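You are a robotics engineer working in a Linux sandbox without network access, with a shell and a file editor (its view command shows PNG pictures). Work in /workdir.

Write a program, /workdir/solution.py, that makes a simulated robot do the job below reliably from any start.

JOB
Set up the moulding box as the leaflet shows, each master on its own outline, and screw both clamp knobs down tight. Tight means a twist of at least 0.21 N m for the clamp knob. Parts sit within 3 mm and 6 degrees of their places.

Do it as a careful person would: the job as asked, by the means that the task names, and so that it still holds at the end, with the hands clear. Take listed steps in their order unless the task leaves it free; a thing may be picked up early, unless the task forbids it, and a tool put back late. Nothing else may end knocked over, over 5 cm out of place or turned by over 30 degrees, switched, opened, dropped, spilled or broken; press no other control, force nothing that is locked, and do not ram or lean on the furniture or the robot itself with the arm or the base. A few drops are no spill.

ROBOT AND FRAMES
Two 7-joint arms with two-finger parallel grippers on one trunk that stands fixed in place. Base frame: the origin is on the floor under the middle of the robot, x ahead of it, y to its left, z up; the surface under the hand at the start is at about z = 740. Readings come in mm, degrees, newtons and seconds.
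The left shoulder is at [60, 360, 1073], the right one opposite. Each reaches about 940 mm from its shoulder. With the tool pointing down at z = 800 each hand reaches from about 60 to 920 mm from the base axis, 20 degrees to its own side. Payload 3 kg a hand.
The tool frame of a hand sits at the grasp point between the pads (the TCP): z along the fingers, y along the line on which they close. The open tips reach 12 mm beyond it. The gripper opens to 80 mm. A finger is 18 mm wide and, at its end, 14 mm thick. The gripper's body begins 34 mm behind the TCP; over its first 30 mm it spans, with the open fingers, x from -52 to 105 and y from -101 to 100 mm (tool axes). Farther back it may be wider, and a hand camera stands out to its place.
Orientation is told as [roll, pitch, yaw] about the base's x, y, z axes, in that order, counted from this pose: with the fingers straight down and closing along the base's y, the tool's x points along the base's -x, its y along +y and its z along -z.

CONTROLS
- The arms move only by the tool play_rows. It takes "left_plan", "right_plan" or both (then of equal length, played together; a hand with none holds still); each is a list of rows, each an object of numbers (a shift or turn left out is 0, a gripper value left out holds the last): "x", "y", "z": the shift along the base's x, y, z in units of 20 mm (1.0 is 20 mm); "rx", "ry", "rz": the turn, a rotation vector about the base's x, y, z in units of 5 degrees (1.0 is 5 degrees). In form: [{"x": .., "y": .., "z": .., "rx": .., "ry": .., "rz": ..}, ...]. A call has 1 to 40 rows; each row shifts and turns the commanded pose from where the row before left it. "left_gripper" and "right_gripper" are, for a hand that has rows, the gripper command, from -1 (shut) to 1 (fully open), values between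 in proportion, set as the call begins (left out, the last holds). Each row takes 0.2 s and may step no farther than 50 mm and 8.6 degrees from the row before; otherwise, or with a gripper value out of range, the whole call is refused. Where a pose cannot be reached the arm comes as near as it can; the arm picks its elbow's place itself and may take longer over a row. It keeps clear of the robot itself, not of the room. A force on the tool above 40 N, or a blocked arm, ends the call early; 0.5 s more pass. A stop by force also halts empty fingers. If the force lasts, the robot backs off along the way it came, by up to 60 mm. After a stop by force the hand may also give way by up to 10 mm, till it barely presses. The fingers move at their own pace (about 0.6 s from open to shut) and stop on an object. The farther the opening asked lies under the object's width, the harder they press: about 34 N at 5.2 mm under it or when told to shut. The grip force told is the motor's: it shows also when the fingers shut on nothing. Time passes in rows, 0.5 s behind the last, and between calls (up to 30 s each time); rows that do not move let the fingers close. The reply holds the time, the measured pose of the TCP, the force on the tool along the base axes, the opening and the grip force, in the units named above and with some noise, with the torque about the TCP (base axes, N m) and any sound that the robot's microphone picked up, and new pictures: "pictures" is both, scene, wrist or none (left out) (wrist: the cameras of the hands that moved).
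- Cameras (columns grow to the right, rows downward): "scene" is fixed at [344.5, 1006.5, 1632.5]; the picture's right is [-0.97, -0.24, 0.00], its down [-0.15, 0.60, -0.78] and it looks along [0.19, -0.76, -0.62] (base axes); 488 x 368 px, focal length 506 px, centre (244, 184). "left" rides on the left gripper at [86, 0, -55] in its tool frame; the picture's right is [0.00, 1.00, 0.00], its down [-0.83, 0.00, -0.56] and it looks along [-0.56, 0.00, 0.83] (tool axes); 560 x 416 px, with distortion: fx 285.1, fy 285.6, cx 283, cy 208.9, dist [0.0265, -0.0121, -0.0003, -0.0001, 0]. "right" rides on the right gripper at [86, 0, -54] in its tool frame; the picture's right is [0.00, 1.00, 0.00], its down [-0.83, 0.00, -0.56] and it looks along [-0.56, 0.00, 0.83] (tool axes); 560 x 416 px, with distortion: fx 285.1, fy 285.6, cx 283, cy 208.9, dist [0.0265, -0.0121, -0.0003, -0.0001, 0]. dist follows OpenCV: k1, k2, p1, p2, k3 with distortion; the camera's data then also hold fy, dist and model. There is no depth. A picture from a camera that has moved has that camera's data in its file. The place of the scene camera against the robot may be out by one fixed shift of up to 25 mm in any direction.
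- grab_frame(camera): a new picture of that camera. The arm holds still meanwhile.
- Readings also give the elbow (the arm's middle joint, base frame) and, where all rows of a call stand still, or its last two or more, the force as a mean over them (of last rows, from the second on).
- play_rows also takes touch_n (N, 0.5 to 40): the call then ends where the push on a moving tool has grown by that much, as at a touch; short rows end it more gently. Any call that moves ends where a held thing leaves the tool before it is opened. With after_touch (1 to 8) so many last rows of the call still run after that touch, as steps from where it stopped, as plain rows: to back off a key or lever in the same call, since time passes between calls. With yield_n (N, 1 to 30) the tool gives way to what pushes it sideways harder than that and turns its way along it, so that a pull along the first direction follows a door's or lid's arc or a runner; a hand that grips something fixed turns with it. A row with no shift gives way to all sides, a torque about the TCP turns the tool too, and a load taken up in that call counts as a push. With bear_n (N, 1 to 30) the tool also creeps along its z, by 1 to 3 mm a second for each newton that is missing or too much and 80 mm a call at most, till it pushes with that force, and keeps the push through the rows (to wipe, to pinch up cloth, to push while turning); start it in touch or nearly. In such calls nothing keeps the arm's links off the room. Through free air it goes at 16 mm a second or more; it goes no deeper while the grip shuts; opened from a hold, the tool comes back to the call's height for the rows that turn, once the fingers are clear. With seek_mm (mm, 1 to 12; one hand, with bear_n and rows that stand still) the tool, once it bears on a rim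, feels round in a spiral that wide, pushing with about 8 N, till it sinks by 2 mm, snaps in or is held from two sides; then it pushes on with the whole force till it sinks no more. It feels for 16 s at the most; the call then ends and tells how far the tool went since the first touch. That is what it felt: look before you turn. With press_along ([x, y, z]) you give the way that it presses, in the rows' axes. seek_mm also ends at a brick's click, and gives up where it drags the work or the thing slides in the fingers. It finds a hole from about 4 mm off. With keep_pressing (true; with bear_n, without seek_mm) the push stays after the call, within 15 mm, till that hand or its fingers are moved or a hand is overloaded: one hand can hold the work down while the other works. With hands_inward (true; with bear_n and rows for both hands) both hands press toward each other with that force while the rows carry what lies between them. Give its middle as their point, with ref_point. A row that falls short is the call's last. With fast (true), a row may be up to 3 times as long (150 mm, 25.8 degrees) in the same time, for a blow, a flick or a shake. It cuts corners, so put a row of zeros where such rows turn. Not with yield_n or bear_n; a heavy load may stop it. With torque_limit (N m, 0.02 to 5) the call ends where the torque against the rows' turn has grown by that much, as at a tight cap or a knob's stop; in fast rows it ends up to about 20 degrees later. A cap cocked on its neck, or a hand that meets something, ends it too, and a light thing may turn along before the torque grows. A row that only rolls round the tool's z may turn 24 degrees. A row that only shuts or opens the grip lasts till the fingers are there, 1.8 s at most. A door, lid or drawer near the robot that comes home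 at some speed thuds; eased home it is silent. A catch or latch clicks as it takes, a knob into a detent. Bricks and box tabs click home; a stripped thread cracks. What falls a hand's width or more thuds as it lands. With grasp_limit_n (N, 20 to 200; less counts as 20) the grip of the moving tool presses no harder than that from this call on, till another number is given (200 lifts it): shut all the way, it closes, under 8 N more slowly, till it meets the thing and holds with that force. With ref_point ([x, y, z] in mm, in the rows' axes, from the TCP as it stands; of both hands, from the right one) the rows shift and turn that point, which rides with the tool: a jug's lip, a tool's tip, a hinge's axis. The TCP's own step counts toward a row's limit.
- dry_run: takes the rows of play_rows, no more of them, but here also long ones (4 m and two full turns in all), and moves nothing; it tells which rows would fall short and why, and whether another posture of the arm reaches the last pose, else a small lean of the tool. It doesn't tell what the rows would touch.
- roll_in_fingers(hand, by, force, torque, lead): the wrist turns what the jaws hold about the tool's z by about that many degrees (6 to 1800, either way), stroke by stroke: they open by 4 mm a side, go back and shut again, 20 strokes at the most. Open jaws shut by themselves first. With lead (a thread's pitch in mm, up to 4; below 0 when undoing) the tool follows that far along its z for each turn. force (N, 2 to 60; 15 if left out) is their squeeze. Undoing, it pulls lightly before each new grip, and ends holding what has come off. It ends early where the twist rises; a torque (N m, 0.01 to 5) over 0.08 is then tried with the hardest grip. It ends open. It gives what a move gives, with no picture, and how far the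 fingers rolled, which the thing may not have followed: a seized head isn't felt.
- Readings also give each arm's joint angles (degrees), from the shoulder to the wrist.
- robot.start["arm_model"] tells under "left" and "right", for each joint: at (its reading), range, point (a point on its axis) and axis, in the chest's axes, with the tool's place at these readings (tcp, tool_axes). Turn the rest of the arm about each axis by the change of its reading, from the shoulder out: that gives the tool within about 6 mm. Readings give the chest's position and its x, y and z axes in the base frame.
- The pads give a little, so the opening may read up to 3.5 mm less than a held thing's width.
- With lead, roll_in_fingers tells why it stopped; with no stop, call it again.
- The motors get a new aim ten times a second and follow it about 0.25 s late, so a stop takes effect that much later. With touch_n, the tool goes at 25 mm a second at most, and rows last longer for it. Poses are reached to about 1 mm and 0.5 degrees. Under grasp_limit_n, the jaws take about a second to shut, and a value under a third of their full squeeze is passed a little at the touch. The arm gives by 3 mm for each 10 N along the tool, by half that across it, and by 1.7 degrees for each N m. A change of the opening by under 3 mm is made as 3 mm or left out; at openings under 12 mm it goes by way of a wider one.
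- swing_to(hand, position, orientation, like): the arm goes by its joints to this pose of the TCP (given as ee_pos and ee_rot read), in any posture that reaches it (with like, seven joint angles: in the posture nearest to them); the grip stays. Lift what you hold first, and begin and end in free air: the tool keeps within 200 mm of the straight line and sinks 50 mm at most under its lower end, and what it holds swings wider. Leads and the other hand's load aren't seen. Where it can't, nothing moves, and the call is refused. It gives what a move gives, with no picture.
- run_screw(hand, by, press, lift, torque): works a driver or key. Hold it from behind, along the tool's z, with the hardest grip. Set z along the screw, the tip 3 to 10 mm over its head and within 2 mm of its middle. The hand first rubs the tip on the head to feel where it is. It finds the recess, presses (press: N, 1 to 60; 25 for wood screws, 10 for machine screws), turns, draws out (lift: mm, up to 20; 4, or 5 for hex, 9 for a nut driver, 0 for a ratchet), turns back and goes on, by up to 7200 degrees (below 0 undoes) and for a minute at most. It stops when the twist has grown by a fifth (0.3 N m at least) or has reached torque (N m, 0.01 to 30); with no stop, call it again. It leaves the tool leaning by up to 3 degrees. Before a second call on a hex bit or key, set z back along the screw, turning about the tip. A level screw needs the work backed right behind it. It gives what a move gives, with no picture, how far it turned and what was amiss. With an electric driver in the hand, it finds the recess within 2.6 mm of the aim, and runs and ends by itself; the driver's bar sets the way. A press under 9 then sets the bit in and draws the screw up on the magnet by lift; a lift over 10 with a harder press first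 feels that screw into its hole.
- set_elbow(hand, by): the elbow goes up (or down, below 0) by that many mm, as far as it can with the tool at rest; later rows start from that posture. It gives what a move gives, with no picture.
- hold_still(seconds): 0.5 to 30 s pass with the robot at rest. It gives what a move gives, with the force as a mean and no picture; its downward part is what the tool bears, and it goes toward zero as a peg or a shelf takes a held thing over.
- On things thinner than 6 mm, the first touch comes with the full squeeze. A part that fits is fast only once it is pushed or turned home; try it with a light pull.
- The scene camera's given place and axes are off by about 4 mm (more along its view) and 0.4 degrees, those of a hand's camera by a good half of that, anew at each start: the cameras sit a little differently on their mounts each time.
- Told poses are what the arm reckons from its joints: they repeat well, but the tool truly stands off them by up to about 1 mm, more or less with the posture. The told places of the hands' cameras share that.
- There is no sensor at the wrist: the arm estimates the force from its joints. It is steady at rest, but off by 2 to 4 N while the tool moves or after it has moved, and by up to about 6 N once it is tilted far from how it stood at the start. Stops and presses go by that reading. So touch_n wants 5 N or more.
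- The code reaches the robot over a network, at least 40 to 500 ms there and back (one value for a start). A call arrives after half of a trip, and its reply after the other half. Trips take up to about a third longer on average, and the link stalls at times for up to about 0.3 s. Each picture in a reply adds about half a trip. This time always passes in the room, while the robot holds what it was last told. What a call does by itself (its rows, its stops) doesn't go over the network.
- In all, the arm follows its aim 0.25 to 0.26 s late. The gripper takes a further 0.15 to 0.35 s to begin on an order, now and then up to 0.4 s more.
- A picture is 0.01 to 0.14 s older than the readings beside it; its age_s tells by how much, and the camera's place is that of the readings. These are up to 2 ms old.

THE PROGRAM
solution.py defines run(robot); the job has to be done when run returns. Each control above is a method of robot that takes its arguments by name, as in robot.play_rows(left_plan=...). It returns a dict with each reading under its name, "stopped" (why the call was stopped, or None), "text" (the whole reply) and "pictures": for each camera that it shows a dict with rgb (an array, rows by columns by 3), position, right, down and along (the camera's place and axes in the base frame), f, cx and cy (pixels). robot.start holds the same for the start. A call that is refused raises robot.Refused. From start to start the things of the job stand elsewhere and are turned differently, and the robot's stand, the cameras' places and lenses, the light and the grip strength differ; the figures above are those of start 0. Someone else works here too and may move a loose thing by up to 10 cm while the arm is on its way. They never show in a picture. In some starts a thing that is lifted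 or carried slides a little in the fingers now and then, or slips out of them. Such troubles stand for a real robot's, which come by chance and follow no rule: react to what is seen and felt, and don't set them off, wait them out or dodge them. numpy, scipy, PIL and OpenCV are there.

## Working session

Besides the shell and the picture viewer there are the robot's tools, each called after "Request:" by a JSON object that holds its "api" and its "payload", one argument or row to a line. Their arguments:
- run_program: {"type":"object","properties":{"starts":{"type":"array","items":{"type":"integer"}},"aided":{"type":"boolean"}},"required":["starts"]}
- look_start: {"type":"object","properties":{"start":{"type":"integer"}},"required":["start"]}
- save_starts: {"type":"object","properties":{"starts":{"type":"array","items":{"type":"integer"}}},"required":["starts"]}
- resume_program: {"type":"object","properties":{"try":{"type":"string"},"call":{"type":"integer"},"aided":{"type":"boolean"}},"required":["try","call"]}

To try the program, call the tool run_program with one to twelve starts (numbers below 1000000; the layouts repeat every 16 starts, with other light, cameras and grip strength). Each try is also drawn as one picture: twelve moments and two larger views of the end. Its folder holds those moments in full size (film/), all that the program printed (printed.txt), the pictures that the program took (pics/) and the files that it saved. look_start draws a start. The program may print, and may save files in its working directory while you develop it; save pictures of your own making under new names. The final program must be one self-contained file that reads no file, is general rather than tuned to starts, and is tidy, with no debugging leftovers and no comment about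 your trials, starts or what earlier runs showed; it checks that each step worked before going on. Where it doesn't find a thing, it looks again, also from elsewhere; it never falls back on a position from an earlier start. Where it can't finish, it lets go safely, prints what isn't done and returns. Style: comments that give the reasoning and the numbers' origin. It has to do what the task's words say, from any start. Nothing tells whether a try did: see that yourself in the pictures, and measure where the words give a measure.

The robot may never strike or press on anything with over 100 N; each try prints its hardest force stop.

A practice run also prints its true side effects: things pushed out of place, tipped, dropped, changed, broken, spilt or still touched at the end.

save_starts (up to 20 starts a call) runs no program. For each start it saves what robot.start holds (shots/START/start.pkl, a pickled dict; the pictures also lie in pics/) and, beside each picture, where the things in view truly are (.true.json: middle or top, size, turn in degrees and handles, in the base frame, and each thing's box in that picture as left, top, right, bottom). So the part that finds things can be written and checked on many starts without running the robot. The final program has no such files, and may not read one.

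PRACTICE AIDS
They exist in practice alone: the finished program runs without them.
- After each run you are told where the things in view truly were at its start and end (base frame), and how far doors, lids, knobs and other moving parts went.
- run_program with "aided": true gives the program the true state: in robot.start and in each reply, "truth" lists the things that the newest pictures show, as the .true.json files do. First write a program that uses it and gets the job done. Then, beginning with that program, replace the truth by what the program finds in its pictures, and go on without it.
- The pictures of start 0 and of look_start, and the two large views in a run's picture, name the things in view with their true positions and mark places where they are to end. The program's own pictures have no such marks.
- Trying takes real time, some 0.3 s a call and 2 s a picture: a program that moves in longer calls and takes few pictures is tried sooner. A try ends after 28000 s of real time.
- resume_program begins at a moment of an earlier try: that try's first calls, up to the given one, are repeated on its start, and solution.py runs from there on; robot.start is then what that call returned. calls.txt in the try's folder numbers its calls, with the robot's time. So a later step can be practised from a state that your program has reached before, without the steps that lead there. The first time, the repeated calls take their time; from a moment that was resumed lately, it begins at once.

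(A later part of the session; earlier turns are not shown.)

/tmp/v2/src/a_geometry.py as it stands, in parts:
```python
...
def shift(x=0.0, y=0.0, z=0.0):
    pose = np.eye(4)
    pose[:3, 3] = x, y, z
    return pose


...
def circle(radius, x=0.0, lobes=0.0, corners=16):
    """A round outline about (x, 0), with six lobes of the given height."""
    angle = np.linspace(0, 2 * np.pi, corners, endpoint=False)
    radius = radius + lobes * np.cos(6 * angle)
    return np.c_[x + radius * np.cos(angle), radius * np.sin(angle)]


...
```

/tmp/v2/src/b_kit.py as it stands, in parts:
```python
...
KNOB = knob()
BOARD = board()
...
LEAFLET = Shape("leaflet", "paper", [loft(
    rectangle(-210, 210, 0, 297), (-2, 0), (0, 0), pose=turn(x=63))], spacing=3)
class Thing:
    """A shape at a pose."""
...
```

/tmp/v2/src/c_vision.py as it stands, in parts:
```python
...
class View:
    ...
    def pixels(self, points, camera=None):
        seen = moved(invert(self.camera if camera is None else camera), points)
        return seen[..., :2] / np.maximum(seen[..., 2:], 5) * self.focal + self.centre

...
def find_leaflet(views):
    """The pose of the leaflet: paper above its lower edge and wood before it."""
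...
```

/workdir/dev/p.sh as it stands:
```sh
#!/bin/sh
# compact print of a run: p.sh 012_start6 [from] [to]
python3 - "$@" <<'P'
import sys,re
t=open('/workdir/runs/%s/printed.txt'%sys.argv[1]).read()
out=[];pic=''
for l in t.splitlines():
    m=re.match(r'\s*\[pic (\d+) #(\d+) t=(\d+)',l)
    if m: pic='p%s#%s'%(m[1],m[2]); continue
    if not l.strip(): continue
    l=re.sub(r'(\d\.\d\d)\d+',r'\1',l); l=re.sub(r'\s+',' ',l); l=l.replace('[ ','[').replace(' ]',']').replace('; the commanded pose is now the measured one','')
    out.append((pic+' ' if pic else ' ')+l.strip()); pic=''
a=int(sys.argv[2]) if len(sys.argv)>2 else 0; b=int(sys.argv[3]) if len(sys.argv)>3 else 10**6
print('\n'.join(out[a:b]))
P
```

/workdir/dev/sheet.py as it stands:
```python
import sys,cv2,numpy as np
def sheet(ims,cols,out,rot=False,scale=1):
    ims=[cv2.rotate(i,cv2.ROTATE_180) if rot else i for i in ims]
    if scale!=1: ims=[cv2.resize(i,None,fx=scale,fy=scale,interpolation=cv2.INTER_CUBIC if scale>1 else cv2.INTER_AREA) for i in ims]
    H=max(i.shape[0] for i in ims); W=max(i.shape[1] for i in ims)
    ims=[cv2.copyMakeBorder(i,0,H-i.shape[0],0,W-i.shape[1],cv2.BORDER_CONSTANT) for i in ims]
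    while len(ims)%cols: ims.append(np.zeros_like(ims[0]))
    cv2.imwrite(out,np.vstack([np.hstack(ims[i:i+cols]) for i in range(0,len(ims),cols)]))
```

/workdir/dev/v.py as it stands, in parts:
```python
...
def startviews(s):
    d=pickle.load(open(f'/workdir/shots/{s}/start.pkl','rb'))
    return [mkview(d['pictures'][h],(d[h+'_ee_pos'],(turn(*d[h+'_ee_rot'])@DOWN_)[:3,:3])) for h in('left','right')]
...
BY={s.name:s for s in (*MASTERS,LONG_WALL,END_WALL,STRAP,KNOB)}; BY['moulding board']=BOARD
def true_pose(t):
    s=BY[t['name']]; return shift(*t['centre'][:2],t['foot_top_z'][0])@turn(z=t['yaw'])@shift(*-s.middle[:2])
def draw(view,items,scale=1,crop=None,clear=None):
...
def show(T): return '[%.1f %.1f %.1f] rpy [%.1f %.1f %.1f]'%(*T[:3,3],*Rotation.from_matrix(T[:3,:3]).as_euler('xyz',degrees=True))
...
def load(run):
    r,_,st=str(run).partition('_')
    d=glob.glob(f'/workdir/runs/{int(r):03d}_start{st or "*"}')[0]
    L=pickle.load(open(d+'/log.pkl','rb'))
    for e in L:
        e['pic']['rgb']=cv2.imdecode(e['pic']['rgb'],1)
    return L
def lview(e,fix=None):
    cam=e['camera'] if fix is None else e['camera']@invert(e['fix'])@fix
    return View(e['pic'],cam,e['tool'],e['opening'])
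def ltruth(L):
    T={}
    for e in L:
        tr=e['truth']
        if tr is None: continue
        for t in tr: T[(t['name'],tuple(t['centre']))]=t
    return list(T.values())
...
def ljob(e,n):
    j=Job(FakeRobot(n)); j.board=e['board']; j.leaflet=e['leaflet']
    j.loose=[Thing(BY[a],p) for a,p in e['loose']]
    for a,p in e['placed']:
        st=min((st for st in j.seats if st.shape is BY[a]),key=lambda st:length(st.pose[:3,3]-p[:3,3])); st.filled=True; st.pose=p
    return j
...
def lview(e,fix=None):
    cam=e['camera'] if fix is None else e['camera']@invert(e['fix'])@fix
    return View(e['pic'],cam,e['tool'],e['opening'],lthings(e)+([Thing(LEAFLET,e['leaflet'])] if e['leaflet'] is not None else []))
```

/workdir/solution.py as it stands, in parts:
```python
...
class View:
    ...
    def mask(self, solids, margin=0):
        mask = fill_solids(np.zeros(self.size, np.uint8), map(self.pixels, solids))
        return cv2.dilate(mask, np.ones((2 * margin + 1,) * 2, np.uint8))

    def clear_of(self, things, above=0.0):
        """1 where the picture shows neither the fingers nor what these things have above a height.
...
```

```bash
cd /workdir && dev/p.sh 013_start103 | cut -c1-220 | head -230
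```

```text
p3#10 find board [660.1 48.9 740.] -92.7 [0.69 0.54 4891.07]
p6#19 calibrate right [0.02 0.22 -0.52 2.04 -1.09 -0.28 -0.17 -0.03 -0.21] [0.89 0.69 11494.29]
 calibrate right [-0.06 0.36 -0.55 1.65 -0.62 -0.36 -0.09 0.05 -0.17] [0.77 0.57 11424.25]
p9#29 calibrate left [-0.41 0.48 -0.09 1.43 2.61 -2.65 -0. 0.05 0.04] [0.93 0.75 10759.32]
 calibrate left [-0.46 0.56 -0.11 1.56 2.56 -2.69 -0.01 0.02 0.05] [0.81 0.63 10920.22]
 found 0.75 long wall [696.5 366.2 762.] 85.5 [0.97 0.97 681.72]
 found 0.75 long wall [792.5 319.2 762.] 94.5 [0.97 0.96 776.37]
 found 0.75 end wall [630.9 322.8 762.] 85.5 [0.96 0.93 778.25]
 found 0.75 clamp knob [779.9 -26.9 748.5] -2.6 [0.9 0.9 615.85]
 found 0.75 clamp strap [563.1 440.6 745.] 30.3 [0.9 0.9 205.98]
 found 0.75 heart master [596.6 -201. 748.7] 104.5 [0.9 0.89 341.28]
 found 0.75 clamp strap [725.4 -244.3 745.] 44.1 [0.88 0.88 209.84]
 found 0.75 frog master [512.6 -186.6 748.2] 47.2 [0.86 0.84 174.51]
 found 0.75 butterfly master [719. -338.7 748.] 38.6 [0.77 0.77 185.2]
 found 0.75 end wall [518.7 209.6 762.] 99.1 [0.88 0.75 1080.78]
p10#34 take butterfly master right cost 7.2 lean 0 [-0.9 -0.2 0.5] [0. -0. -2.] [0.78 0.78 381.77]
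 width 42.3 for 42.7 32.9 [-0.1 -0.1 0.2]
p11#40 firm [-0.2 0.4 0.1] [0.2 -0.4 1.3] [0.81 0.81 330.45] 42.1
 slid [-1.1 0.3 0.8] [0.3 -2.3 1.6] [0.85 0.85 337.81] 42.1
 board [0.69 -0.29 0.62] [0. -0. -0.04] [0.78 0.67 3388.29]
p12#42 firm [-0.2 0.4 0.] [0.3 -0.5 1.3] [0.83 0.83 329.02] 42.1
 slid [-0.9 0.4 0.7] [0.4 -2. 1.4] [0.85 0.85 332.13] 42.1
 board [-0.32 0.53 1.16] [0. 0. -0.06] [0.66 0.6 3366.89]
 off aim [-0.46 -0.17 -0.01] [-0.01 0.04 0.15]
 stopped [0.24 0.03 -0.51] [0.2, -1.9, 2.3] [0.13, 0.23, 0.13]
p13#48 board [-0.03 -0.05 -0.84] [-0. 0. 0.04] [0.72 0.63 3938.15]
 placed butterfly master [0.07 0.68 0.44] [-0.3 0.2 -0.3] [0.9 0.89 394.38]
p14#51 take heart master right cost 7.4 lean 0 [-0.7 -0.3 1.1] [-0. -0. 0.] [0.83 0.82 406.41]
 width 36.8 for 37.7 32.9 [-0.1 0.1 -0.2]
p15#57 firm [-0.1 0.1 -0.1] [0. 0.6 -0.2] [0.91 0.91 279.02] 36.8
 slid [0.2 0.1 -0.4] [0.2 1.2 -0.3] [0.91 0.91 278.63] 36.8
 board [0.1 0. -0.74] [0. -0. 0.15] [0.89 0.72 2913.4]
p16#60 firm [-0. 0.2 -0.2] [0.1 0.9 -0.4] [0.91 0.91 278.02] 36.8
 slid [0.2 0.2 -0.4] [0.1 1.4 -0.5] [0.9 0.9 279.98] 36.8
 board [0.23 -0.1 0.87] [0. -0. -0.01] [0.74 0.62 3240.28]
 off aim [0.24 0.73 0.43] [0.23 0.04 -0.08]
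 stopped [1.04 -0.07 5.03] [0.5, 0.9, 1.2] [-0.08, 0.24, 0.17]
 SEEK [-1.76 1.13 -0.27] stopped in row 5 (right hand): it sank and bears again, or is held from two sides
p17#67 board [-0.15 0.46 -1.06] [-0. -0. -0.04] [0.82 0.68 3896.81]
 placed heart master [-0.1 0.07 0.58] [0.1 -0.6 0.1] [0.92 0.92 396.87]
p18#70 take frog master right cost 8.2 lean 0 [-0.5 0.2 -0.5] [0. -0. 0.8] [0.78 0.77 327.43]
 width 37.7 for 38.5 33.4 [-0.2 -0. 0.9]
p19#77 firm [-1.8 0.1 -1.3] [-0.4 0.7 0.] [0.75 0.75 252.39] 37.7
 slid [-1.8 0.1 -1.3] [-0.4 1.1 0.4] [0.76 0.76 255.24] 37.7
 board [0.06 -0.31 -0.26] [-0. -0. 0.3] [0.74 0.63 3087.04]
p20#79 firm [-1.8 0.1 -1.4] [-0.3 0.6 -0.1] [0.74 0.74 250.72] 37.7
 slid [-1.9 0.1 -1.3] [-0.3 0.6 -0.1] [0.74 0.74 253.62] 37.7
 board [-0.96 0.04 0.9] [-0. -0. -0.23] [0.62 0.57 3218.31]
 off aim [-0.05 0.24 0.6] [0.17 0.03 -0.2]
 stopped [1.35 0.74 -0.] [-0.3, -0.1, 0.3] [0.04, 0.1, 0.19]
p21#85 board [0.46 -0.21 -0.68] [-0. -0. 0.] [0.63 0.56 3750.43]
 placed frog master [0.02 -0.83 -0.57] [0. 0.4 0.4] [0.9 0.9 323.85]
p22#90 take long wall left cost 2.5 lean 0 [-0.6 -0.2 0.4] [0.2 0. -0.1] [0.97 0.96 784.28]
 width 9.9 for 10.0 33.3 [0.8 -0.4 -1.2]
 Trouble: the long wall slipped out of the fingers.
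p25#102 guess long wall [698. 370. 762.] tilt 0 [0.95 0.95 1845.6]
 guess long wall [698. 370. 762.] tilt 0 [0.95 0.95 1793.21]
 guess long wall [485. 205. 853.] tilt 41 [0.39 0.2 120.59]
 guess long wall [648. 149. 806.] tilt 139 [0.39 0.13 444.06]
p28#109 [697.1 370.1 762.] tilt 0 [0.9 0.9 1906.89] 1.0
 [697.6 369.8 761.1] tilt 1 [0.9 0.9 1965.92] 1.0
 [697.6 369.8 761.1] tilt 1 [0.91 0.9 1951.47] 1.0
 examined long wall [697.1 370.1 762.] tilt 0 -92 [0.91 0.9 1951.47]
p29#112 take long wall left cost 2.5 lean 0 [-0.2 0.2 0.2] [0.1 -0.1 0.] [0.92 0.92 800.63]
 width 9.9 for 10.0 32.4 [0.5 -0.1 0.6]
p30#119 firm [-0.4 0.1 -0.2] [0.2 0.4 -0.1] [0.84 0.62 644.38] 9.9
 slid [-0.4 0.1 -0.3] [0.2 0.4 -0.1] [0.83 0.62 642.25] 9.9
 board [-0.85 0.06 0.15] [0. -0. -0.15] [0.96 0.79 2197.3]
p31#122 firm [-0.4 0. -0.2] [0.2 0.4 -0.1] [0.77 0.61 637.48] 9.9
 slid [-0.7 -0.5 4.4] [-0.3 0.7 -0.1] [0.8 0.57 640.84] 9.9
 board [0.49 -0.75 0.96] [0. -0. 0.15] [0.84 0.67 2421.75]
 off aim [-0.36 -0.37 -0.05] [-0.12 -0.29 0.16]
 stopped [0.34 -0.47 -0.35] [1.4, 0.2, 0.7] [0.22, 0.25, -0.19]
p32#128 board [-0.28 0.42 -1.] [0. 0. -0.14] [0.88 0.75 3199.78]
 placed long wall [0.04 -0.02 0.68] [0.5 0.1 -0.] [0.97 0.96 766.08]
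p33#131 take long wall left cost 3.9 lean 0 [-0.9 -0.5 0.] [0.1 0.1 0.] [0.95 0.94 790.88]
 width 9.9 for 10.0 33.6 [0.1 0.1 -0.1]
p34#137 firm [-0.4 0.2 -0.4] [-0.1 0.5 -0.2] [0.85 0.72 642.54] 9.9
 slid [-0.4 0.2 -0.4] [-0.2 0.5 -0.1] [0.85 0.73 645.82] 9.9
 board [0.36 -0.38 -0.41] [-0. 0. 0.04] [0.95 0.84 2048.01]
p35#139 firm [-0.4 0.1 -0.5] [-0.1 0.4 -0.1] [0.87 0.73 629.55] 9.9
 slid [-0.4 0.1 -0.6] [-0.1 0.4 -0.1] [0.88 0.73 628.34] 9.9
 board [-0.82 -0.37 -0.47] [-0. -0. -0.02] [0.81 0.72 2328.2]
 off aim [-0.6 -0.28 -0.13] [0.41 0.02 -0.04]
 stopped [0.2 -0.28 1.47] [2.3, -0.1, 1.7] [0.11, 0.33, -0.13]
p36#145 board [-0.3 0.61 0.18] [0. -0. 0.04] [0.84 0.75 3069.74]
 placed long wall [-0.13 0.08 1.19] [0.3 0. -0.1] [0.97 0.95 770.13]
p37#148 take end wall left cost 3.6 lean 0 [-0.1 -0.1 0.] [-0.1 -0.1 0.1] [0.95 0.95 471.35]
 width 9.2 for 10.0 32.8 [0.2 0.2 -0.2]
p38#154 firm [-0.2 0.1 -0.3] [0. 0.3 -0.2] [0.91 0.91 314.93] 9.2
 slid [-0.1 0.1 -0.6] [0. 0.1 -0.2] [0.92 0.91 316.64] 9.2
 board [1.36 -0.98 0.38] [0. 0. -0.24] [0.94 0.86 2789.79]
p39#156 firm [-0.3 0.1 -0.2] [0. 0.3 -0.2] [0.93 0.93 311.28] 9.2
 slid [-0.4 0.1 0.] [0.1 0.6 -0.2] [0.94 0.94 315.51] 9.2
 board [0.72 0.79 0.26] [0. 0. 0.23] [0.91 0.83 2481.37]
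 off aim [-0.05 0.78 -0.15] [0.13 0.35 0.04]
 stopped [-0.05 0.28 0.45] [0.3, -0.3, 1.1] [0.05, 0.21, -0.06]
p40#162 board [-0.4 -0.12 -0.12] [0. 0. 0.] [0.89 0.83 2826.79]
 placed end wall [-0.13 0.04 -0.21] [0.2 -0.2 0.] [0.83 0.83 431.89]
p41#165 take end wall left cost 4.2 lean 0 [-0.2 0. -0.] [-0.1 -0.1 0.2] [0.91 0.89 465.02]
 width 9.2 for 10.0 33.3 [-0.2 -0.6 -0.2]
p42#171 firm [-0.6 0.1 -0.4] [-0.4 0.1 0.1] [0.89 0.86 316.1] 9.2
 slid [-0.7 0.1 -0.3] [-0.4 0.1 0.1] [0.9 0.86 319.59] 9.2
 board [-0.56 1.23 0.24] [0. 0. -0.03] [0.86 0.77 2768.25]
p43#173 firm [-0.6 0.1 -0.3] [-0.3 0.4 -0.] [0.93 0.88 316.11] 9.2
 slid [-0.4 0.1 -0.4] [-0.4 1.7 -0.] [0.93 0.88 316.08] 9.2
 board [0.53 -0.44 1.45] [-0. 0. 0.05] [0.83 0.75 2441.11]
 off aim [-0.3 0.54 -0.35] [-0.06 -0.05 -0.21]
 stopped [-0.1 -0.16 2.45] [-0.6, -0.7, -0.3] [0.05, -0.01, -0.13]
p44#179 board [-0.16 0.02 -0.44] [0. 0. -0.07] [0.84 0.77 2960.67]
 placed end wall [2.05 -0.2 0.96] [-0.3 -2.2 -0.1] [0.93 0.93 430.24]
p45#182 take clamp strap left cost 3.4 lean 0 [0.8 0. 0.1] [0. -0. 0.3] [0.94 0.94 405.02]
 width 25.1 for 26.0 33.6 [0.6 0.2 0.2]
p46#188 firm [-0.3 -0.1 -0.5] [0. -0. 0.3] [0.77 0.77 262.44] 25.1
 slid [-2.1 -0.5 1.4] [0. -1.7 0.1] [0.8 0.8 261.95] 25.1
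 board [0.2 0.61 -0.67] [0. -0. 0.] [0.82 0.73 2027.71]
p47#191 firm [-0.4 -0.1 -0.3] [-0.1 -0.3 -0.1] [0.71 0.71 260.29] 25.1
 slid [-2.1 -0.5 1.4] [-0. -1.8 0.] [0.8 0.8 262.26] 25.1
 board [-0.95 0.1 0.54] [0. 0. -0.09] [0.8 0.73 2210.78]
 off aim [-0.48 0.15 -0.18] [0.4 0.05 0.14]
 stopped [-0.38 -2.05 1.02] [1.8, -4.4, -1.1] [0.2, 0.14, -0.04]
p48#197 board [-0.03 -0.35 -1.06] [0. -0. -0.2] [0.8 0.74 2460.78]
 placed clamp strap [-0.46 -0.82 0.15] [2.3 -1.4 0.1] [0.91 0.91 394.92]
p49#202 take clamp strap right cost 6.4 lean 10 [-0.5 -0.1 0.2] [0.1 -0.1 -0.] [0.9 0.9 400.78]
 width 25.1 for 26.0 33.0 [-0.4 0.1 0.]
p50#208 firm [-0.1 0.2 -0.4] [0.1 0. -0.] [0.74 0.73 303.64] 25.1
 slid [-5.3 -0.1 4.4] [0.1 -3.2 0.] [0.72 0.72 299.03] 25.1
 board [1.58 -1.1 0.27] [-0. -0. 0.32] [0.87 0.82 1797.62]
p51#210 firm [-0.2 0.3 -0.3] [0.1 -0. 0.] [0.76 0.73 307.17] 25.1
 slid [-1.4 0.4 0.7] [0.1 -0.7 0.1] [0.78 0.75 306.78] 25.1
 board [-0.13 0.49 1.26] [0. -0. 0.05] [0.86 0.81 1857.09]
 off aim [-0.04 0.21 -0.31] [0.22 0.21 0.]
 stopped [-0.74 0.91 -0.81] [-1.0, 0.8, 1.2] [0.05, 0.08, -0.05]
p52#216 board [-0.27 -0.16 -1.1] [-0. 0. -0.13] [0.85 0.8 2007.46]
 placed clamp strap [0.18 -0.05 -0.33] [0.1 -0.1 0.2] [0.88 0.88 400.93]
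p53#219 take clamp knob right cost 8.7 lean 3 [-0.6 -0.1 0.5] [-0. 0. 1.] [0.7 0.7 276.08]
 width 31.3 for 32.0 32.9 [-0.6 0.2 -0.1]
p54#226 firm [-1.7 0.2 -1.] [-0. 1.5 0.9] [0.75 0.61 190.78] 31.3
 slid [-1.5 0.3 -1.2] [-0.1 2.4 1.] [0.76 0.62 193.56] 31.3
 board [-0.56 0.11 -0.92] [-0. -0. -0.14] [0.71 0.69 1823.98]
p55#228 firm [-1.6 0.3 -1.1] [-0.1 1.1 0.8] [0.7 0.57 193.95] 31.3
 slid [-2.4 0.3 -0.7] [-0.1 1.1 0.9] [0.7 0.58 196.89] 31.3
 board [0.9 0.01 0.38] [-0. -0. -0.06] [0.68 0.66 1814.52]
 off aim [0.62 0.26 0.34] [0.15 -0.09 0.11]
 stopped [-0.18 -0.14 9.54] [0.1, -1.3, 0.8] [0.24, 0.2, 0.03]
 SEEK [-1.38 0.06 1.44] stopped in row 5 (right hand): it sank and bears again, or is held from two sides
p56#235 board [0.02 0.14 0.48] [-0. 0. 0.12] [0.81 0.74 2308.11]
 placed clamp knob [-0.47 -0.86 0.55] [-0.7 0.1 -0.9] [0.88 0.81 283.82]
p57#238 board [0.02 -0.01 0.42] [-0. 0. 0.02] [0.8 0.74 2484.04]
 rolled 1090.0 [-0.97 -0.38 -3.55] None
 rolled 569.0 [-1.27 -0.58 -4.45] the twist at the wrist rose to the torque asked for
p64#268 guess clamp knob [981. 717. 850.] tilt 73 [0.46 0.43 92.13]
 guess clamp knob [669. 160. 763.] tilt 40 [0.31 0.29 139.38]
 guess clamp knob [635. -60. 772.] tilt 5 [0.32 0.27 248.89]
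 guess clamp knob [652. 172. 780.] tilt 56 [0.26 0.2 262.88]
 guess clamp knob [520. -329. 749.] tilt 0 [0.86 0.19 158.89]
 guess clamp knob [520. -329. 749.] tilt 0 [0.87 0.19 153.01]
 guess clamp knob [846. -429. 755.] tilt 100 [0.14 0.04 133.28]
p67#275 [981.8 719.1 850.5] tilt 73 [0.18 0.03 461.35] 1.0
 [998.9 758.9 844.8] tilt 78 [0.41 0.29 317.98] 1.0
 examined clamp knob [998.9 758.9 844.8] tilt 78 -46 [0.41 0.29 317.98]
p70#284 [668.1 157.2 760.8] tilt 40 [0.16 0.11 93.9] 1.0
 [635.4 170.4 801.9] tilt 53 [0.44 0.41 360.38] 1.0
 examined clamp knob [635.4 170.4 801.9] tilt 53 145 [0.44 0.41 360.38]
p73#294 [637.7 -58.6 771.3] tilt 7 [0.22 0.14 326.35] 0.77
 [615.3 -76.6 810.5] tilt 48 [0.51 0.47 355.93] 1.0
 examined clamp knob [615.3 -76.6 810.5] tilt 48 -40 [0.51 0.47 355.93]
 detour clamp knob inf direct inf
 Trouble: no hand can get at the clamp knob.
p76#302 guess clamp knob [643. 24. 772.] tilt 159 [0.55 0.53 178.35]
 guess clamp knob [678. -62. 753.] tilt 52 [0.49 0.48 48.65]
 guess clamp knob [643. -63. 767.] tilt 28 [0.42 0.31 181.97]
 guess clamp knob [493. -178. 826.] tilt 64 [0.28 0.25 452.82]
 guess clamp knob [655. -80. 763.] tilt 65 [0.26 0.21 62.68]
p79#311 [642. 25.3 770.4] tilt 158 [0.47 0.37 248.49] 0.31
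 [641.5 21.2 773.8] tilt 12 [0.45 0.39 318.64] 1.0
 examined clamp knob [641.5 21.2 773.8] tilt 12 -163 [0.45 0.39 318.64]
p82#321 [673.9 -60.7 754.4] tilt 51 [0.37 0.37 86.51] 0.99
 [674.1 -61.6 755.7] tilt 48 [0.45 0.44 102.9] 0.96
 examined clamp knob [674.1 -61.6 755.7] tilt 48 120 [0.45 0.44 102.9]
p85#330 [644.3 -62.5 767.6] tilt 27 [0.27 0.22 277.63] 0.77
 [617. -76.9 808.3] tilt 46 [0.53 0.49 370.96] 1.0
 examined clamp knob [617. -76.9 808.3] tilt 46 21 [0.53 0.49 370.96]
 detour clamp knob inf direct inf
 Trouble: no hand can get at the clamp knob.
p88#337 guess clamp knob [680. -61. 754.] tilt 54 [0.54 0.54 46.89]
 guess clamp knob [643. 23. 775.] tilt 31 [0.45 0.42 252.52]
 guess clamp knob [654. -83. 761.] tilt 77 [0.31 0.28 49.8]
 guess clamp knob [639. -67. 777.] tilt 52 [0.25 0.21 222.39]
 guess clamp knob [459. -176. 839.] tilt 18 [0.25 0.19 421.32]
p91#345 [678. -60.1 754.4] tilt 50 [0.45 0.44 89.16] 1.0
 [675. -59.8 754.1] tilt 35 [0.52 0.51 81.6] 0.98
 examined clamp knob [675. -59.8 754.1] tilt 35 122 [0.52 0.51 81.6]
 detour clamp knob inf direct inf
 Trouble: no hand can get at the clamp knob.
 Not done: one clamp knob is not in place.
 real 939 cpu 93
```

```bash
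cd /workdir && dev/p.sh 013_start106 | cut -c1-220 | head -60; ls runs/013_start106; cat dev/t22.py
```

```text
p3#10 find board [792.2 -112. 740.] 93.3 [0.73 0.58 3874.7]
p6#19 calibrate right [0.15 -0.13 0.09 -1.66 0.58 -2.73 0.09 0.11 -0.07] [0.92 0.73 10553.97]
 calibrate right [0.06 -0.23 0.06 -1.77 0.95 -2.7 0.14 0.12 -0.04] [0.82 0.63 10609.56]
p9#30 calibrate left [-0.82 0.83 0.05 -1.31 3.67 -4.16 0.07 0.27 -0.12] [0.91 0.71 8732.82]
 calibrate left [-0.87 0.85 0.06 -1.33 3.97 -4.11 0.11 0.28 -0.13] [0.81 0.6 8725.14]
 found 0.75 clamp strap [627.8 1.2 745.] -177.4 [0.96 0.96 944.83]
 found 0.75 clamp strap [561.5 -166.9 745.] 19.8 [0.96 0.96 715.29]
 found 0.75 clamp knob [676. -242.1 748.5] 4.4 [0.94 0.94 453.24]
 found 0.75 butterfly master [923.4 -337.1 748.] 144.6 [0.9 0.89 469.69]
 found 0.75 end wall [632.4 245.7 762.] 70.0 [0.95 0.87 862.27]
 found 0.75 frog master [657.3 -323.4 748.3] 10.5 [0.84 0.84 482.83]
 found 0.75 heart master [534. -429.9 748.8] -20.7 [0.82 0.82 182.11]
 found 0.75 end wall [541.2 181. 762.] 87.3 [0.94 0.78 513.52]
 found 0.4 long wall [708.3 292.2 762.] 91.3 [0.96 0.95 691.52]
 found 0.4 clamp knob [632.8 -410. 748.5] 13.2 [0.88 0.7 272.74]
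 detour butterfly master inf direct inf
 detour frog master inf direct inf
 detour heart master inf direct inf
 Trouble: no hand can get at the butterfly master.
p12#40 guess butterfly master [924. -336. 747.] tilt 1 [0.86 0.85 554.54]
 guess butterfly master [924. -336. 748.] tilt 0 [0.84 0.83 549.87]
 guess butterfly master [919. -340. 748.] tilt 0 [0.65 0.56 550.87]
 guess butterfly master [922. -343. 748.] tilt 0 [0.62 0.53 560.17]
 guess butterfly master [920. -334. 748.] tilt 0 [0.54 0.49 536.6]
 guess butterfly master [1031. -393. 831.] tilt 134 [0.17 0.1 501.83]
p15#49 [924.3 -335.6 748.] tilt 0 [0.79 0.77 718.02] 1.0
 [919.1 -339.9 748.] tilt 0 [0.57 0.49 717.35] 1.0
 [920.8 -332.7 748.] tilt 0 [0.51 0.44 748.52] 1.0
 [922.7 -341.3 748.] tilt 0 [0.53 0.42 744.06] 1.0
 [923.7 -335.7 749.7] tilt 2 [0.87 0.84 717.69] 1.0
 [923.7 -335.7 749.7] tilt 2 [0.87 0.84 704.38] 1.0
 examined butterfly master [924.3 -335.5 748.] tilt 0 144 [0.87 0.84 717.69]
 detour frog master inf direct inf
 detour heart master inf direct inf
 detour butterfly master inf direct inf
 Trouble: no hand can get at the frog master.
p18#57 guess frog master [658. -323. 748.] tilt 1 [0.85 0.85 570.53]
 guess frog master [658. -323. 748.] tilt 0 [0.84 0.84 571.12]
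 guess frog master [657. -325. 748.] tilt 0 [0.59 0.59 550.08]
 guess frog master [659. -325. 748.] tilt 0 [0.52 0.51 561.2]
 guess frog master [662. -324. 748.] tilt 0 [0.56 0.5 561.72]
p21#65 [658.5 -322.9 748.2] tilt 0 [0.9 0.86 885.82] 1.0
 [658.3 -324.6 748.2] tilt 0 [0.56 0.51 887.69] 1.0
 [662.3 -324. 748.3] tilt 0 [0.56 0.46 871.99] 1.0
 [654.7 -325.1 748.2] tilt 0 [0.47 0.38 893.97] 1.0
 [658.5 -322.9 748.2] tilt 2 [0.9 0.86 889.76] 1.0
 [658.5 -322.9 748.2] tilt 2 [0.9 0.87 889.09] 1.0
 examined frog master [658.5 -322.9 748.2] tilt 0 10 [0.9 0.87 889.09]
 detour heart master inf direct inf
 detour butterfly master inf direct inf
 detour frog master inf direct inf
 Trouble: no hand can get at the heart master.
 Not done: one frog master is not in place.
 Not done: one heart master is not in place.
 Not done: one butterfly master is not in place.
 Not done: one long wall is not in place.
 Not done: one long wall is not in place.
 Not done: one end wall is not in place.
 Not done: one end wall is not in place.
 Not done: one clamp strap is not in place.
calls.txt
film
film.png
log.pkl
pics
printed.txt
replies.txt
solution.py
# offline: plan the whole job on the true layout
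from v import *
np.set_printoptions(suppress=True,precision=1,linewidth=200)
def mkjob(s):
    j=Job(FakeRobot(s)); T=truth(s)
    j.board=true_pose([t for t in T if t['name']=='moulding board'][0])
    j.loose=[Thing(BY[t['name']],true_pose(t)) for t in T if t['name'] in BY and t['name']!='moulding board' and t['centre'][1]>-480]
    j.leaflet=find_leaflet(startviews(s))
    standing=np.vstack([t.corners for t in j.things()]); j.table=rectangle(standing[:,0].min()-15,1014,standing[:,1].min()-15,716); j.surveyed=True; j.inspect=lambda *a:None; j.views_round=lambda *a:None
    return j
def goto(arm,P):
    arm.link.readings[arm.hand+'_ee_pos']=P[:3,3]; arm.link.readings[arm.hand+'_ee_rot']=Rotation.from_matrix((P@DOWN)[:3,:3]).as_euler('xyz',degrees=True)
def fake(j,verbose=True):
    def go(arm,P):
        r=Room(j.things()).route(arm,P); goto(arm,P); return len(r)
    def take(thing,plan):
        a=plan.arm; at=thing.pose@plan.grasp.pose; go(a,shift(z=HOVER)@at); j.loose.remove(thing); a.load=Thing(thing.shape,invert(plan.grasp.pose)); a.link.readings[a.hand+'_width']=plan.grasp.width; goto(a,shift(z=30)@at)
        p=a.posture(at); q=a.posture(plan.goal@plan.grasp.pose)
        if verbose: print('  %-16s %-5s cost %4.1f lean %2.0f->%2.0f slack %3.0f %3.0f twist %4.0f %4.0f'%(thing.shape.name,a.hand,plan.cost,180-tilt(at),180-tilt(plan.goal@plan.grasp.pose),p.slack,q.slack,p.twist,q.twist),end=' ')
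        return True
    def put_in(a,seat,goal):
        n=go(a,shift(z=max(STUD_TOP+12-seat.pose[2,3],seat.entry+30))@goal@invert(a.load.pose)); a.load=None; seat.filled=True; seat.pose=invert(j.board)@goal
        if verbose: print('route',n)
    def set_down(a,goal):
        n=go(a,shift(z=40)@goal@invert(a.load.pose)); sh=a.load.shape; a.load=None
        if tilt(goal)<45: goal=shift(*goal[:2,3],TABLE)@turn(z=heading(goal))
        j.loose.append(Thing(sh,goal)); print('SET DOWN',show(goal))
    def tighten(seat):
        room=Room(j.things(but=seat)); p=screwing_plan(room,j.arms,seat.carried(j.board)); seat.tight=True
        if p is None: print('  NO SCREW PLAN'); return
        at=p.goal@p.grasp.pose
        print('  screw',p.arm.hand,'lean %.0f slack %.0f'%(180-tilt(at),p.arm.posture(at).slack),'sweep clearance %.0f'%min(Room([Thing(LEAFLET,j.leaflet)]).clearance(p.arm,shift(z=-8)@at@turn(z=y),48) for y in range(0,360,15)))
    j.take,j.put_in,j.set_down,j.tighten=take,put_in,set_down,tighten
    j.find_missing=lambda:None
    for a in j.arms: goto(a,a.home)
if __name__=='__main__':
  for s in map(int,sys.argv[1:]):
    j=mkjob(s); print('start',s,show(j.board),'leaflet',show(j.leaflet),[m.name for m in j.missing()])
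    for m in j.missing():
        j.loose.append(Thing(m,shift(*{0:(928,-202),10:(923,-336)}.get(s,(500,-400)),740)))
    fake(j); t0=time.time()
    for i in range(18):
        if not j.undone(): break
        try: j.advance()
        except Trouble as e: print('TROUBLE',e); break
    print('  cpu %.1f'%(time.time()-t0))
```

```bash
cd /workdir/dev && cat > t30.py <<'E'
from v import *
np.set_printoptions(suppress=True,precision=1,linewidth=200)
L=load('13_106'); e=L[10]
print(show(e['board']),show(e['leaflet']))
print(show(find_leaflet(startviews(10))))
for t in ltruth(L[:10]): print(t['name'],t['centre'],t.get('yaw'),t.get('size'))
j=ljob(L[10],10)
v=[lview(x) for x in L[:4]]
ims=[draw(x,[(LEAFLET,e['leaflet']),(BOARD,e['board'])],1) for x in v]
cv2.imwrite('/tmp/a.png',np.vstack([np.hstack(ims[:2]),np.hstack(ims[2:])]))
E
python3 t30.py; cat tt.py; python3 tt.py 13_103 "long,end,board,strap" 32 36 40 44 48 52 57
```

```text
[791.5 -111.3 740.0] rpy [0.0 0.0 93.4] [728.7 -63.1 740.0] rpy [-0.0 -0.0 -86.7]
[945.5 52.5 740.0] rpy [-0.0 0.0 -102.6]
moulding board [792.0, -112.0, 782.0] 93.0 [320.0, 140.0, 84.0]
frog master [658.0, -323.0, 749.0] 10.0 [44.0, 33.0, 18.0]
heart master [534.0, -429.0, 749.0] -20.0 [44.0, 36.0, 19.0]
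butterfly master [923.0, -336.0, 749.0] 144.0 [44.0, 31.0, 19.0]
long wall [709.0, 291.0, 762.0] -89.0 [210.0, 10.0, 44.0]
end wall [542.0, 181.0, 762.0] -93.0 [110.0, 10.0, 44.0]
clamp strap [562.0, -166.0, 745.0] 20.0 [68.0, 26.0, 10.0]
long wall [756.0, 235.0, 762.0] -94.0 [210.0, 10.0, 44.0]
end wall [633.0, 245.0, 762.0] -110.0 [110.0, 10.0, 44.0]
clamp strap [628.0, 1.0, 745.0] -177.0 [68.0, 26.0, 10.0]
clamp knob [633.0, -409.0, 748.0] -107.0 [32.0, 32.0, 17.0]
clamp knob [676.0, -241.0, 748.0] -175.0 [32.0, 32.0, 17.0]
paint pack [638.0, 680.0, 748.0] -85.0 [75.0, 26.0, 17.0]
glitter pack [748.0, 690.0, 748.0] -94.0 [40.0, 26.0, 17.0]
leaflet [1036.0, 33.0, 873.0] -102.0 [420.0, 193.0, 265.0]
pink kit box right front ear [610.0, 821.0, 741.0] None None
# truth in a log: tt.py RUN name i j ...
from v import *
L=load(sys.argv[1])
for i in map(int,sys.argv[3:]):
    e=L[i]; print(i,e['by'],'tool',e['tool'][:3,3].round(1),'board',show(e['board']) if e['board'] is not None else None, e['load'] and moved(e['tool']@e['load'][1],BY[e['load'][0]].middle).round(1))
    for t in e['truth'] or []:
        if any(k in t['name'] for k in sys.argv[2].split(',')): print('    ',t['name'],t['centre'],t['yaw'],t.get('tilt',0),t['foot_top_z'])
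32 put_in tool [621.9  77.2 845.3] board [659.4 49.0 741.1] rpy [0.0 -0.0 -93.2] None
     moulding board [659.0, 49.0, 782.0] -93.0 0 [740.0, 824.0]
     long wall [621.0, 51.0, 776.0] -93.0 0 [754.0, 798.0]
     end wall [519.0, 210.0, 762.0] -81.0 0 [740.0, 784.0]
     clamp strap [563.0, 440.0, 745.0] 30.0 0 [740.0, 750.0]
     long wall [792.0, 318.0, 762.0] -85.0 0 [740.0, 784.0]
     end wall [631.0, 322.0, 762.0] -95.0 0 [740.0, 784.0]
     clamp strap [723.0, -245.0, 745.0] 44.0 0 [740.0, 750.0]
36 put_in tool [698.1  72.7 844.3] board [658.7 48.6 739.2] rpy [0.0 -0.0 -93.3] None
     moulding board [659.0, 49.0, 782.0] -93.0 0 [740.0, 824.0]
     long wall [621.0, 51.0, 776.0] -93.0 0 [754.0, 798.0]
     end wall [519.0, 210.0, 762.0] -81.0 0 [740.0, 784.0]
     clamp strap [563.0, 440.0, 745.0] 30.0 0 [740.0, 750.0]
     long wall [698.0, 47.0, 776.0] -93.0 0 [754.0, 798.0]
     end wall [631.0, 322.0, 762.0] -95.0 0 [740.0, 784.0]
     clamp strap [723.0, -245.0, 745.0] 44.0 0 [740.0, 750.0]
40 put_in tool [644.5 138.8 848.4] board [660.5 49.0 740.0] rpy [-0.0 -0.0 -93.3] None
     moulding board [659.0, 49.0, 782.0] -93.0 0 [740.0, 824.0]
     long wall [621.0, 52.0, 776.0] -93.0 0 [754.0, 798.0]
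     end wall [664.0, 137.0, 776.0] -3.0 0 [754.0, 798.0]
     clamp strap [563.0, 440.0, 745.0] 30.0 0 [740.0, 750.0]
     long wall [698.0, 47.0, 776.0] -94.0 0 [754.0, 798.0]
     end wall [631.0, 322.0, 762.0] -95.0 0 [740.0, 784.0]
     clamp strap [723.0, -245.0, 745.0] 44.0 0 [740.0, 750.0]
44 put_in tool [634.7 -37.2 852.4] board [660.0 49.7 741.6] rpy [-0.0 0.0 -93.3] None
     moulding board [659.0, 49.0, 782.0] -93.0 0 [740.0, 824.0]
     long wall [621.0, 51.0, 776.0] -93.0 0 [754.0, 798.0]
     end wall [665.0, 137.0, 776.0] -3.0 0 [754.0, 798.0]
     clamp strap [563.0, 440.0, 745.0] 30.0 0 [740.0, 750.0]
     long wall [699.0, 47.0, 776.0] -93.0 0 [754.0, 798.0]
     end wall [654.0, -39.0, 778.0] -4.0 3 [754.0, 803.0]
     clamp strap [723.0, -245.0, 745.0] 44.0 0 [740.0, 750.0]
48 put_in tool [651.4 -66.8 868.3] board [659.1 50.4 741.0] rpy [-0.0 0.0 -93.4] None
     moulding board [659.0, 49.0, 782.0] -93.0 0 [740.0, 824.0]
     long wall [621.0, 51.0, 776.0] -93.0 0 [754.0, 798.0]
     end wall [665.0, 137.0, 776.0] -3.0 0 [754.0, 798.0]
     clamp strap [652.0, -66.0, 804.0] -94.0 4 [797.0, 811.0]
     long wall [699.0, 47.0, 776.0] -93.0 0 [754.0, 798.0]
     end wall [654.0, -39.0, 778.0] -4.0 3 [754.0, 803.0]
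     clamp strap [723.0, -245.0, 745.0] 44.0 0 [740.0, 750.0]
52 put_in tool [668.  166.3 867.9] board [660.6 49.5 741.5] rpy [-0.0 0.0 -93.3] None
     moulding board [659.0, 49.0, 782.0] -93.0 0 [740.0, 824.0]
     long wall [621.0, 51.0, 776.0] -93.0 0 [754.0, 798.0]
     end wall [665.0, 137.0, 776.0] -3.0 0 [754.0, 798.0]
     clamp strap [652.0, -66.0, 804.0] -94.0 4 [797.0, 811.0]
     long wall [699.0, 47.0, 776.0] -93.0 0 [754.0, 798.0]
     end wall [654.0, -39.0, 778.0] -4.0 3 [754.0, 803.0]
     clamp strap [667.0, 164.0, 803.0] 87.0 0 [798.0, 808.0]
57 tighten tool [654.6 -70.  885.9] board [660.6 49.6 740.3] rpy [-0.0 -0.0 -93.5] None
     moulding board [659.0, 49.0, 782.0] -93.0 0 [740.0, 824.0]
     long wall [621.0, 51.0, 776.0] -93.0 0 [754.0, 798.0]
     end wall [665.0, 137.0, 776.0] -3.0 0 [754.0, 798.0]
     clamp strap [652.0, -67.0, 804.0] -93.0 4 [797.0, 811.0]
     long wall [699.0, 47.0, 776.0] -93.0 0 [754.0, 798.0]
     end wall [654.0, -39.0, 778.0] -4.0 3 [754.0, 803.0]
     clamp strap [667.0, 164.0, 803.0] 87.0 0 [798.0, 808.0]
```

View /tmp/a.png

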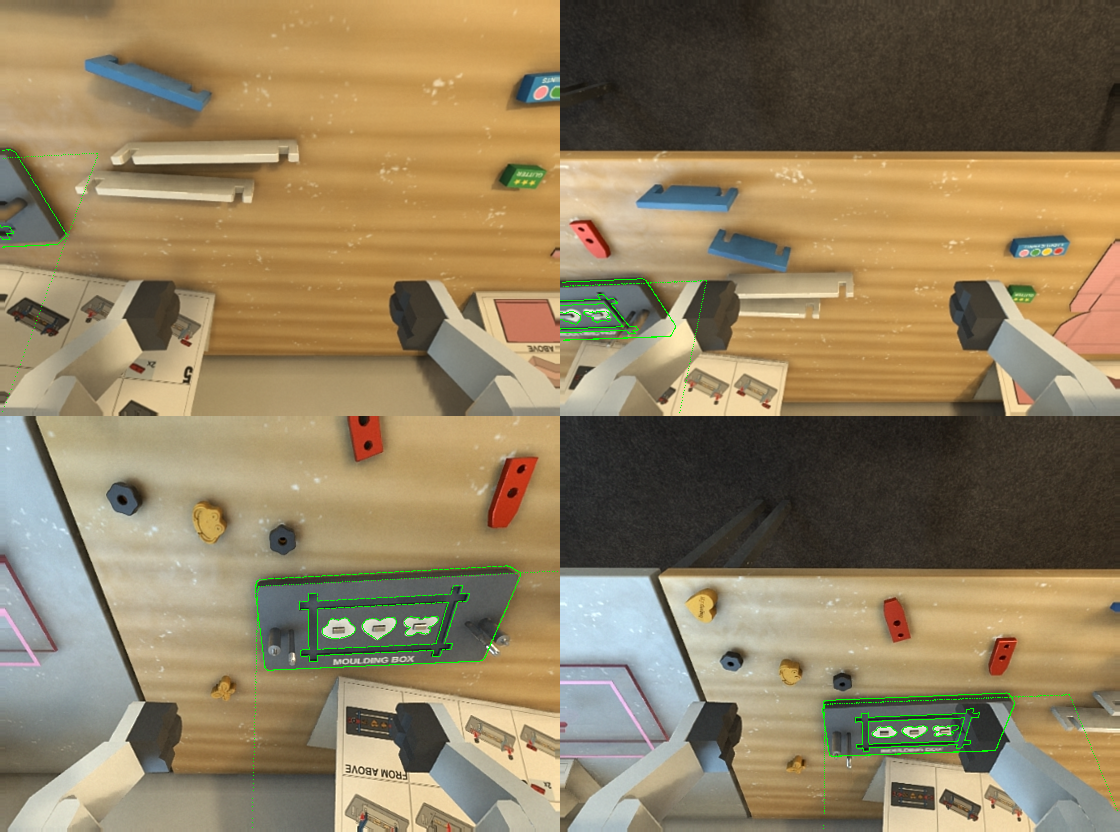

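```bash
cd /workdir/dev && cat > t31.py <<'E'
from v import *
np.set_printoptions(suppress=True,precision=2,linewidth=200)
L=load('13_103')
K=Thing(KNOB,shift(519,-328,740))
ims=[]
for i in [2,3,4,5,6,60,61]:
    v=lview(L[i]); at=v.pixels(K.middle+(0,9,8))
    if not(0<at[0]<560 and 0<at[1]<416): continue
    print(i,at,v.image[int(at[1]),int(at[0])],v.colours['black'][int(at[1]),int(at[0])])
    a=v.image.astype(np.uint8)[:,:,::-1].copy(); cv2.circle(a,tuple(at.astype(int)),25,(0,255,0))
    ims.append(np.vstack([a,cv2.cvtColor((v.colours['black']*255).astype(np.uint8),cv2.COLOR_GRAY2BGR)]))
cv2.imwrite('/tmp/a.png',cv2.resize(np.hstack(ims[:3]),None,fx=.8,fy=.8))
E
python3 t31.py
```

```text
3 [221.34 179.81] [85.82 93.92 99.11] 0.0
61 [173.21 166.3 ] [ 88.5   98.06 103.63] 0.0
```

View /tmp/a.png

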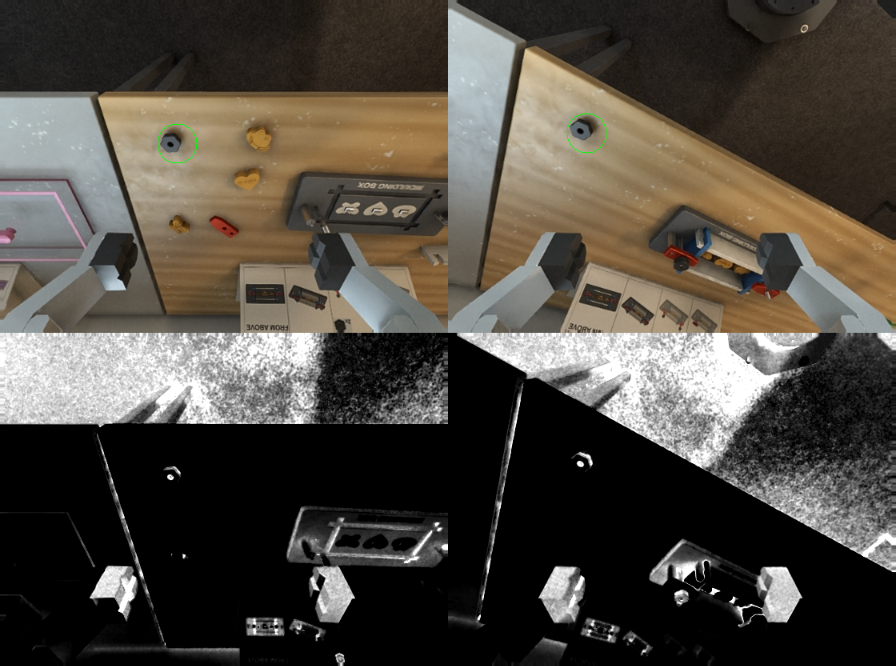

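```bash
cd /workdir/dev && cat > t32.py <<'E'
# colour statistics of true things in the survey pictures
from v import *
import os
import solution
np.set_printoptions(suppress=True,precision=2,linewidth=200)
keep={}
orig=solution.colour_maps
def cm(image,table):
    log=np.log(cv2.GaussianBlur(image,(0,0),0.6)+4)
    red,yellow,light=log[...,0]-log[...,1],log[...,1]-log[...,2],log.mean(2)
    wood=table&(red>0.02)&(yellow>0.08)
    keep['ref']=[np.median(v[wood]) for v in (red,yellow,light)]
    keep['f']=np.dstack([red,yellow,light])-keep['ref']
    return orig(image,table)
solution.colour_maps=cm
out=[]
runs=[d for d in sorted(glob.glob('/workdir/runs/01[1-9]_*')) if os.path.exists(d+'/log.pkl')]
for d in runs:
    r=os.path.basename(d); r=r[:3]+'_'+r.split('start')[1]
    L=load(r); T=[t for t in ltruth(L[:10]) if t['name'] in BY and t['centre'][1]>-480]
    if not T: continue
    things=[Thing(BY[t['name']],true_pose(t)) for t in T]
    for i,e in enumerate(L[:10]):
        v=lview(e)
        for th in things:
            if th.shape is BOARD: m=v.mask(th.solids)
            else: m=v.mask(th.solids)
            m=cv2.erode(m,np.ones((5,5),np.uint8))*(v.clear_of([o for o in things if o is not th],742 if th.shape is not BOARD else 0)>0)
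            if m.sum()<40: continue
            f=keep['f'][m>0]
            out.append((r,i,th.shape.colour,np.array(keep['ref']),f[np.random.default_rng(0).integers(len(f),size=200)],float(v.colours[th.shape.colour][m>0].mean())))
pickle.dump(out,open('/tmp/col.pkl','wb'))
for c in ['black','blue','white','slate','ochre','red']:
    O=[o for o in out if o[2]==c]; M=np.array([np.median(o[4],0) for o in O])
    print(c,len(O)); 
    for name,val in (('red',M[:,0]),('yellow',M[:,1]),('light',M[:,2]),('-r-y',-M[:,0]-M[:,1]),('like',np.array([o[5] for o in O]))): print('   ',name,np.percentile(val,[0,2,10,50,90,98,100]))
print(np.percentile([o[3] for o in out],[0,10,50,90,100],axis=0))
E
python3 t32.py 2>&1 | tail -50
```

```text
black 167
    red [-0.31 -0.25 -0.22 -0.16 -0.08 -0.04  0.04]
    yellow [-0.44 -0.42 -0.38 -0.31 -0.19 -0.11  0.09]
    light [-1.48 -1.28 -1.15 -0.89 -0.64 -0.39 -0.1 ]
    -r-y [-0.14  0.16  0.27  0.47  0.6   0.68  0.71]
    like [0.26 0.46 0.64 0.83 0.94 0.96 0.98]
blue 134
    red [-0.75 -0.72 -0.67 -0.55 -0.32 -0.24 -0.11]
    yellow [-0.73 -0.73 -0.7  -0.64 -0.51 -0.44 -0.3 ]
    light [-1.21 -0.93 -0.76 -0.29 -0.08 -0.01  0.05]
    -r-y [0.41 0.69 0.84 1.19 1.36 1.43 1.47]
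    like [0.16 0.21 0.41 0.79 0.98 0.99 1.  ]
white 199
    red [-0.24 -0.19 -0.16 -0.13 -0.08 -0.05  0.01]
    yellow [-0.38 -0.33 -0.3  -0.24 -0.15 -0.07  0.04]
    light [-0.58 -0.45 -0.23  0.11  0.3   0.43  0.53]
    -r-y [-0.04  0.13  0.23  0.36  0.46  0.52  0.62]
    like [0.02 0.08 0.23 0.61 0.84 0.91 0.99]
slate 180
    red [-0.27 -0.25 -0.22 -0.19 -0.15 -0.13 -0.11]
    yellow [-0.48 -0.4  -0.38 -0.34 -0.27 -0.24 -0.17]
    light [-0.64 -0.54 -0.45 -0.33 -0.21 -0.09  0.13]
    -r-y [0.28 0.37 0.41 0.54 0.61 0.65 0.75]
    like [0.46 0.73 0.81 0.97 0.99 0.99 0.99]
ochre 249
    red [0.01 0.05 0.09 0.12 0.17 0.22 0.25]
    yellow [-0.01  0.32  0.37  0.43  0.5   0.6   0.69]
    light [-0.97 -0.8  -0.56 -0.19 -0.01  0.1   0.2 ]
    -r-y [-0.91 -0.83 -0.67 -0.55 -0.47 -0.38 -0.01]
    like [0.31 0.75 0.89 0.98 1.   1.   1.  ]
red 186
    red [-0.01  0.19  0.61  0.9   1.01  1.05  1.13]
    yellow [-0.32 -0.24 -0.18  0.07  0.26  0.37  0.55]
    light [-1.42 -1.01 -0.87 -0.58 -0.12  0.36  0.48]
    -r-y [-1.68 -1.38 -1.25 -0.95 -0.43  0.06  0.14]
    like [0.   0.63 0.88 0.98 1.   1.   1.  ]
[[0.09 0.21 4.46]
 [0.13 0.29 4.65]
 [0.19 0.38 4.85]
 [0.24 0.46 5.03]
 [0.27 0.49 5.18]]
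```

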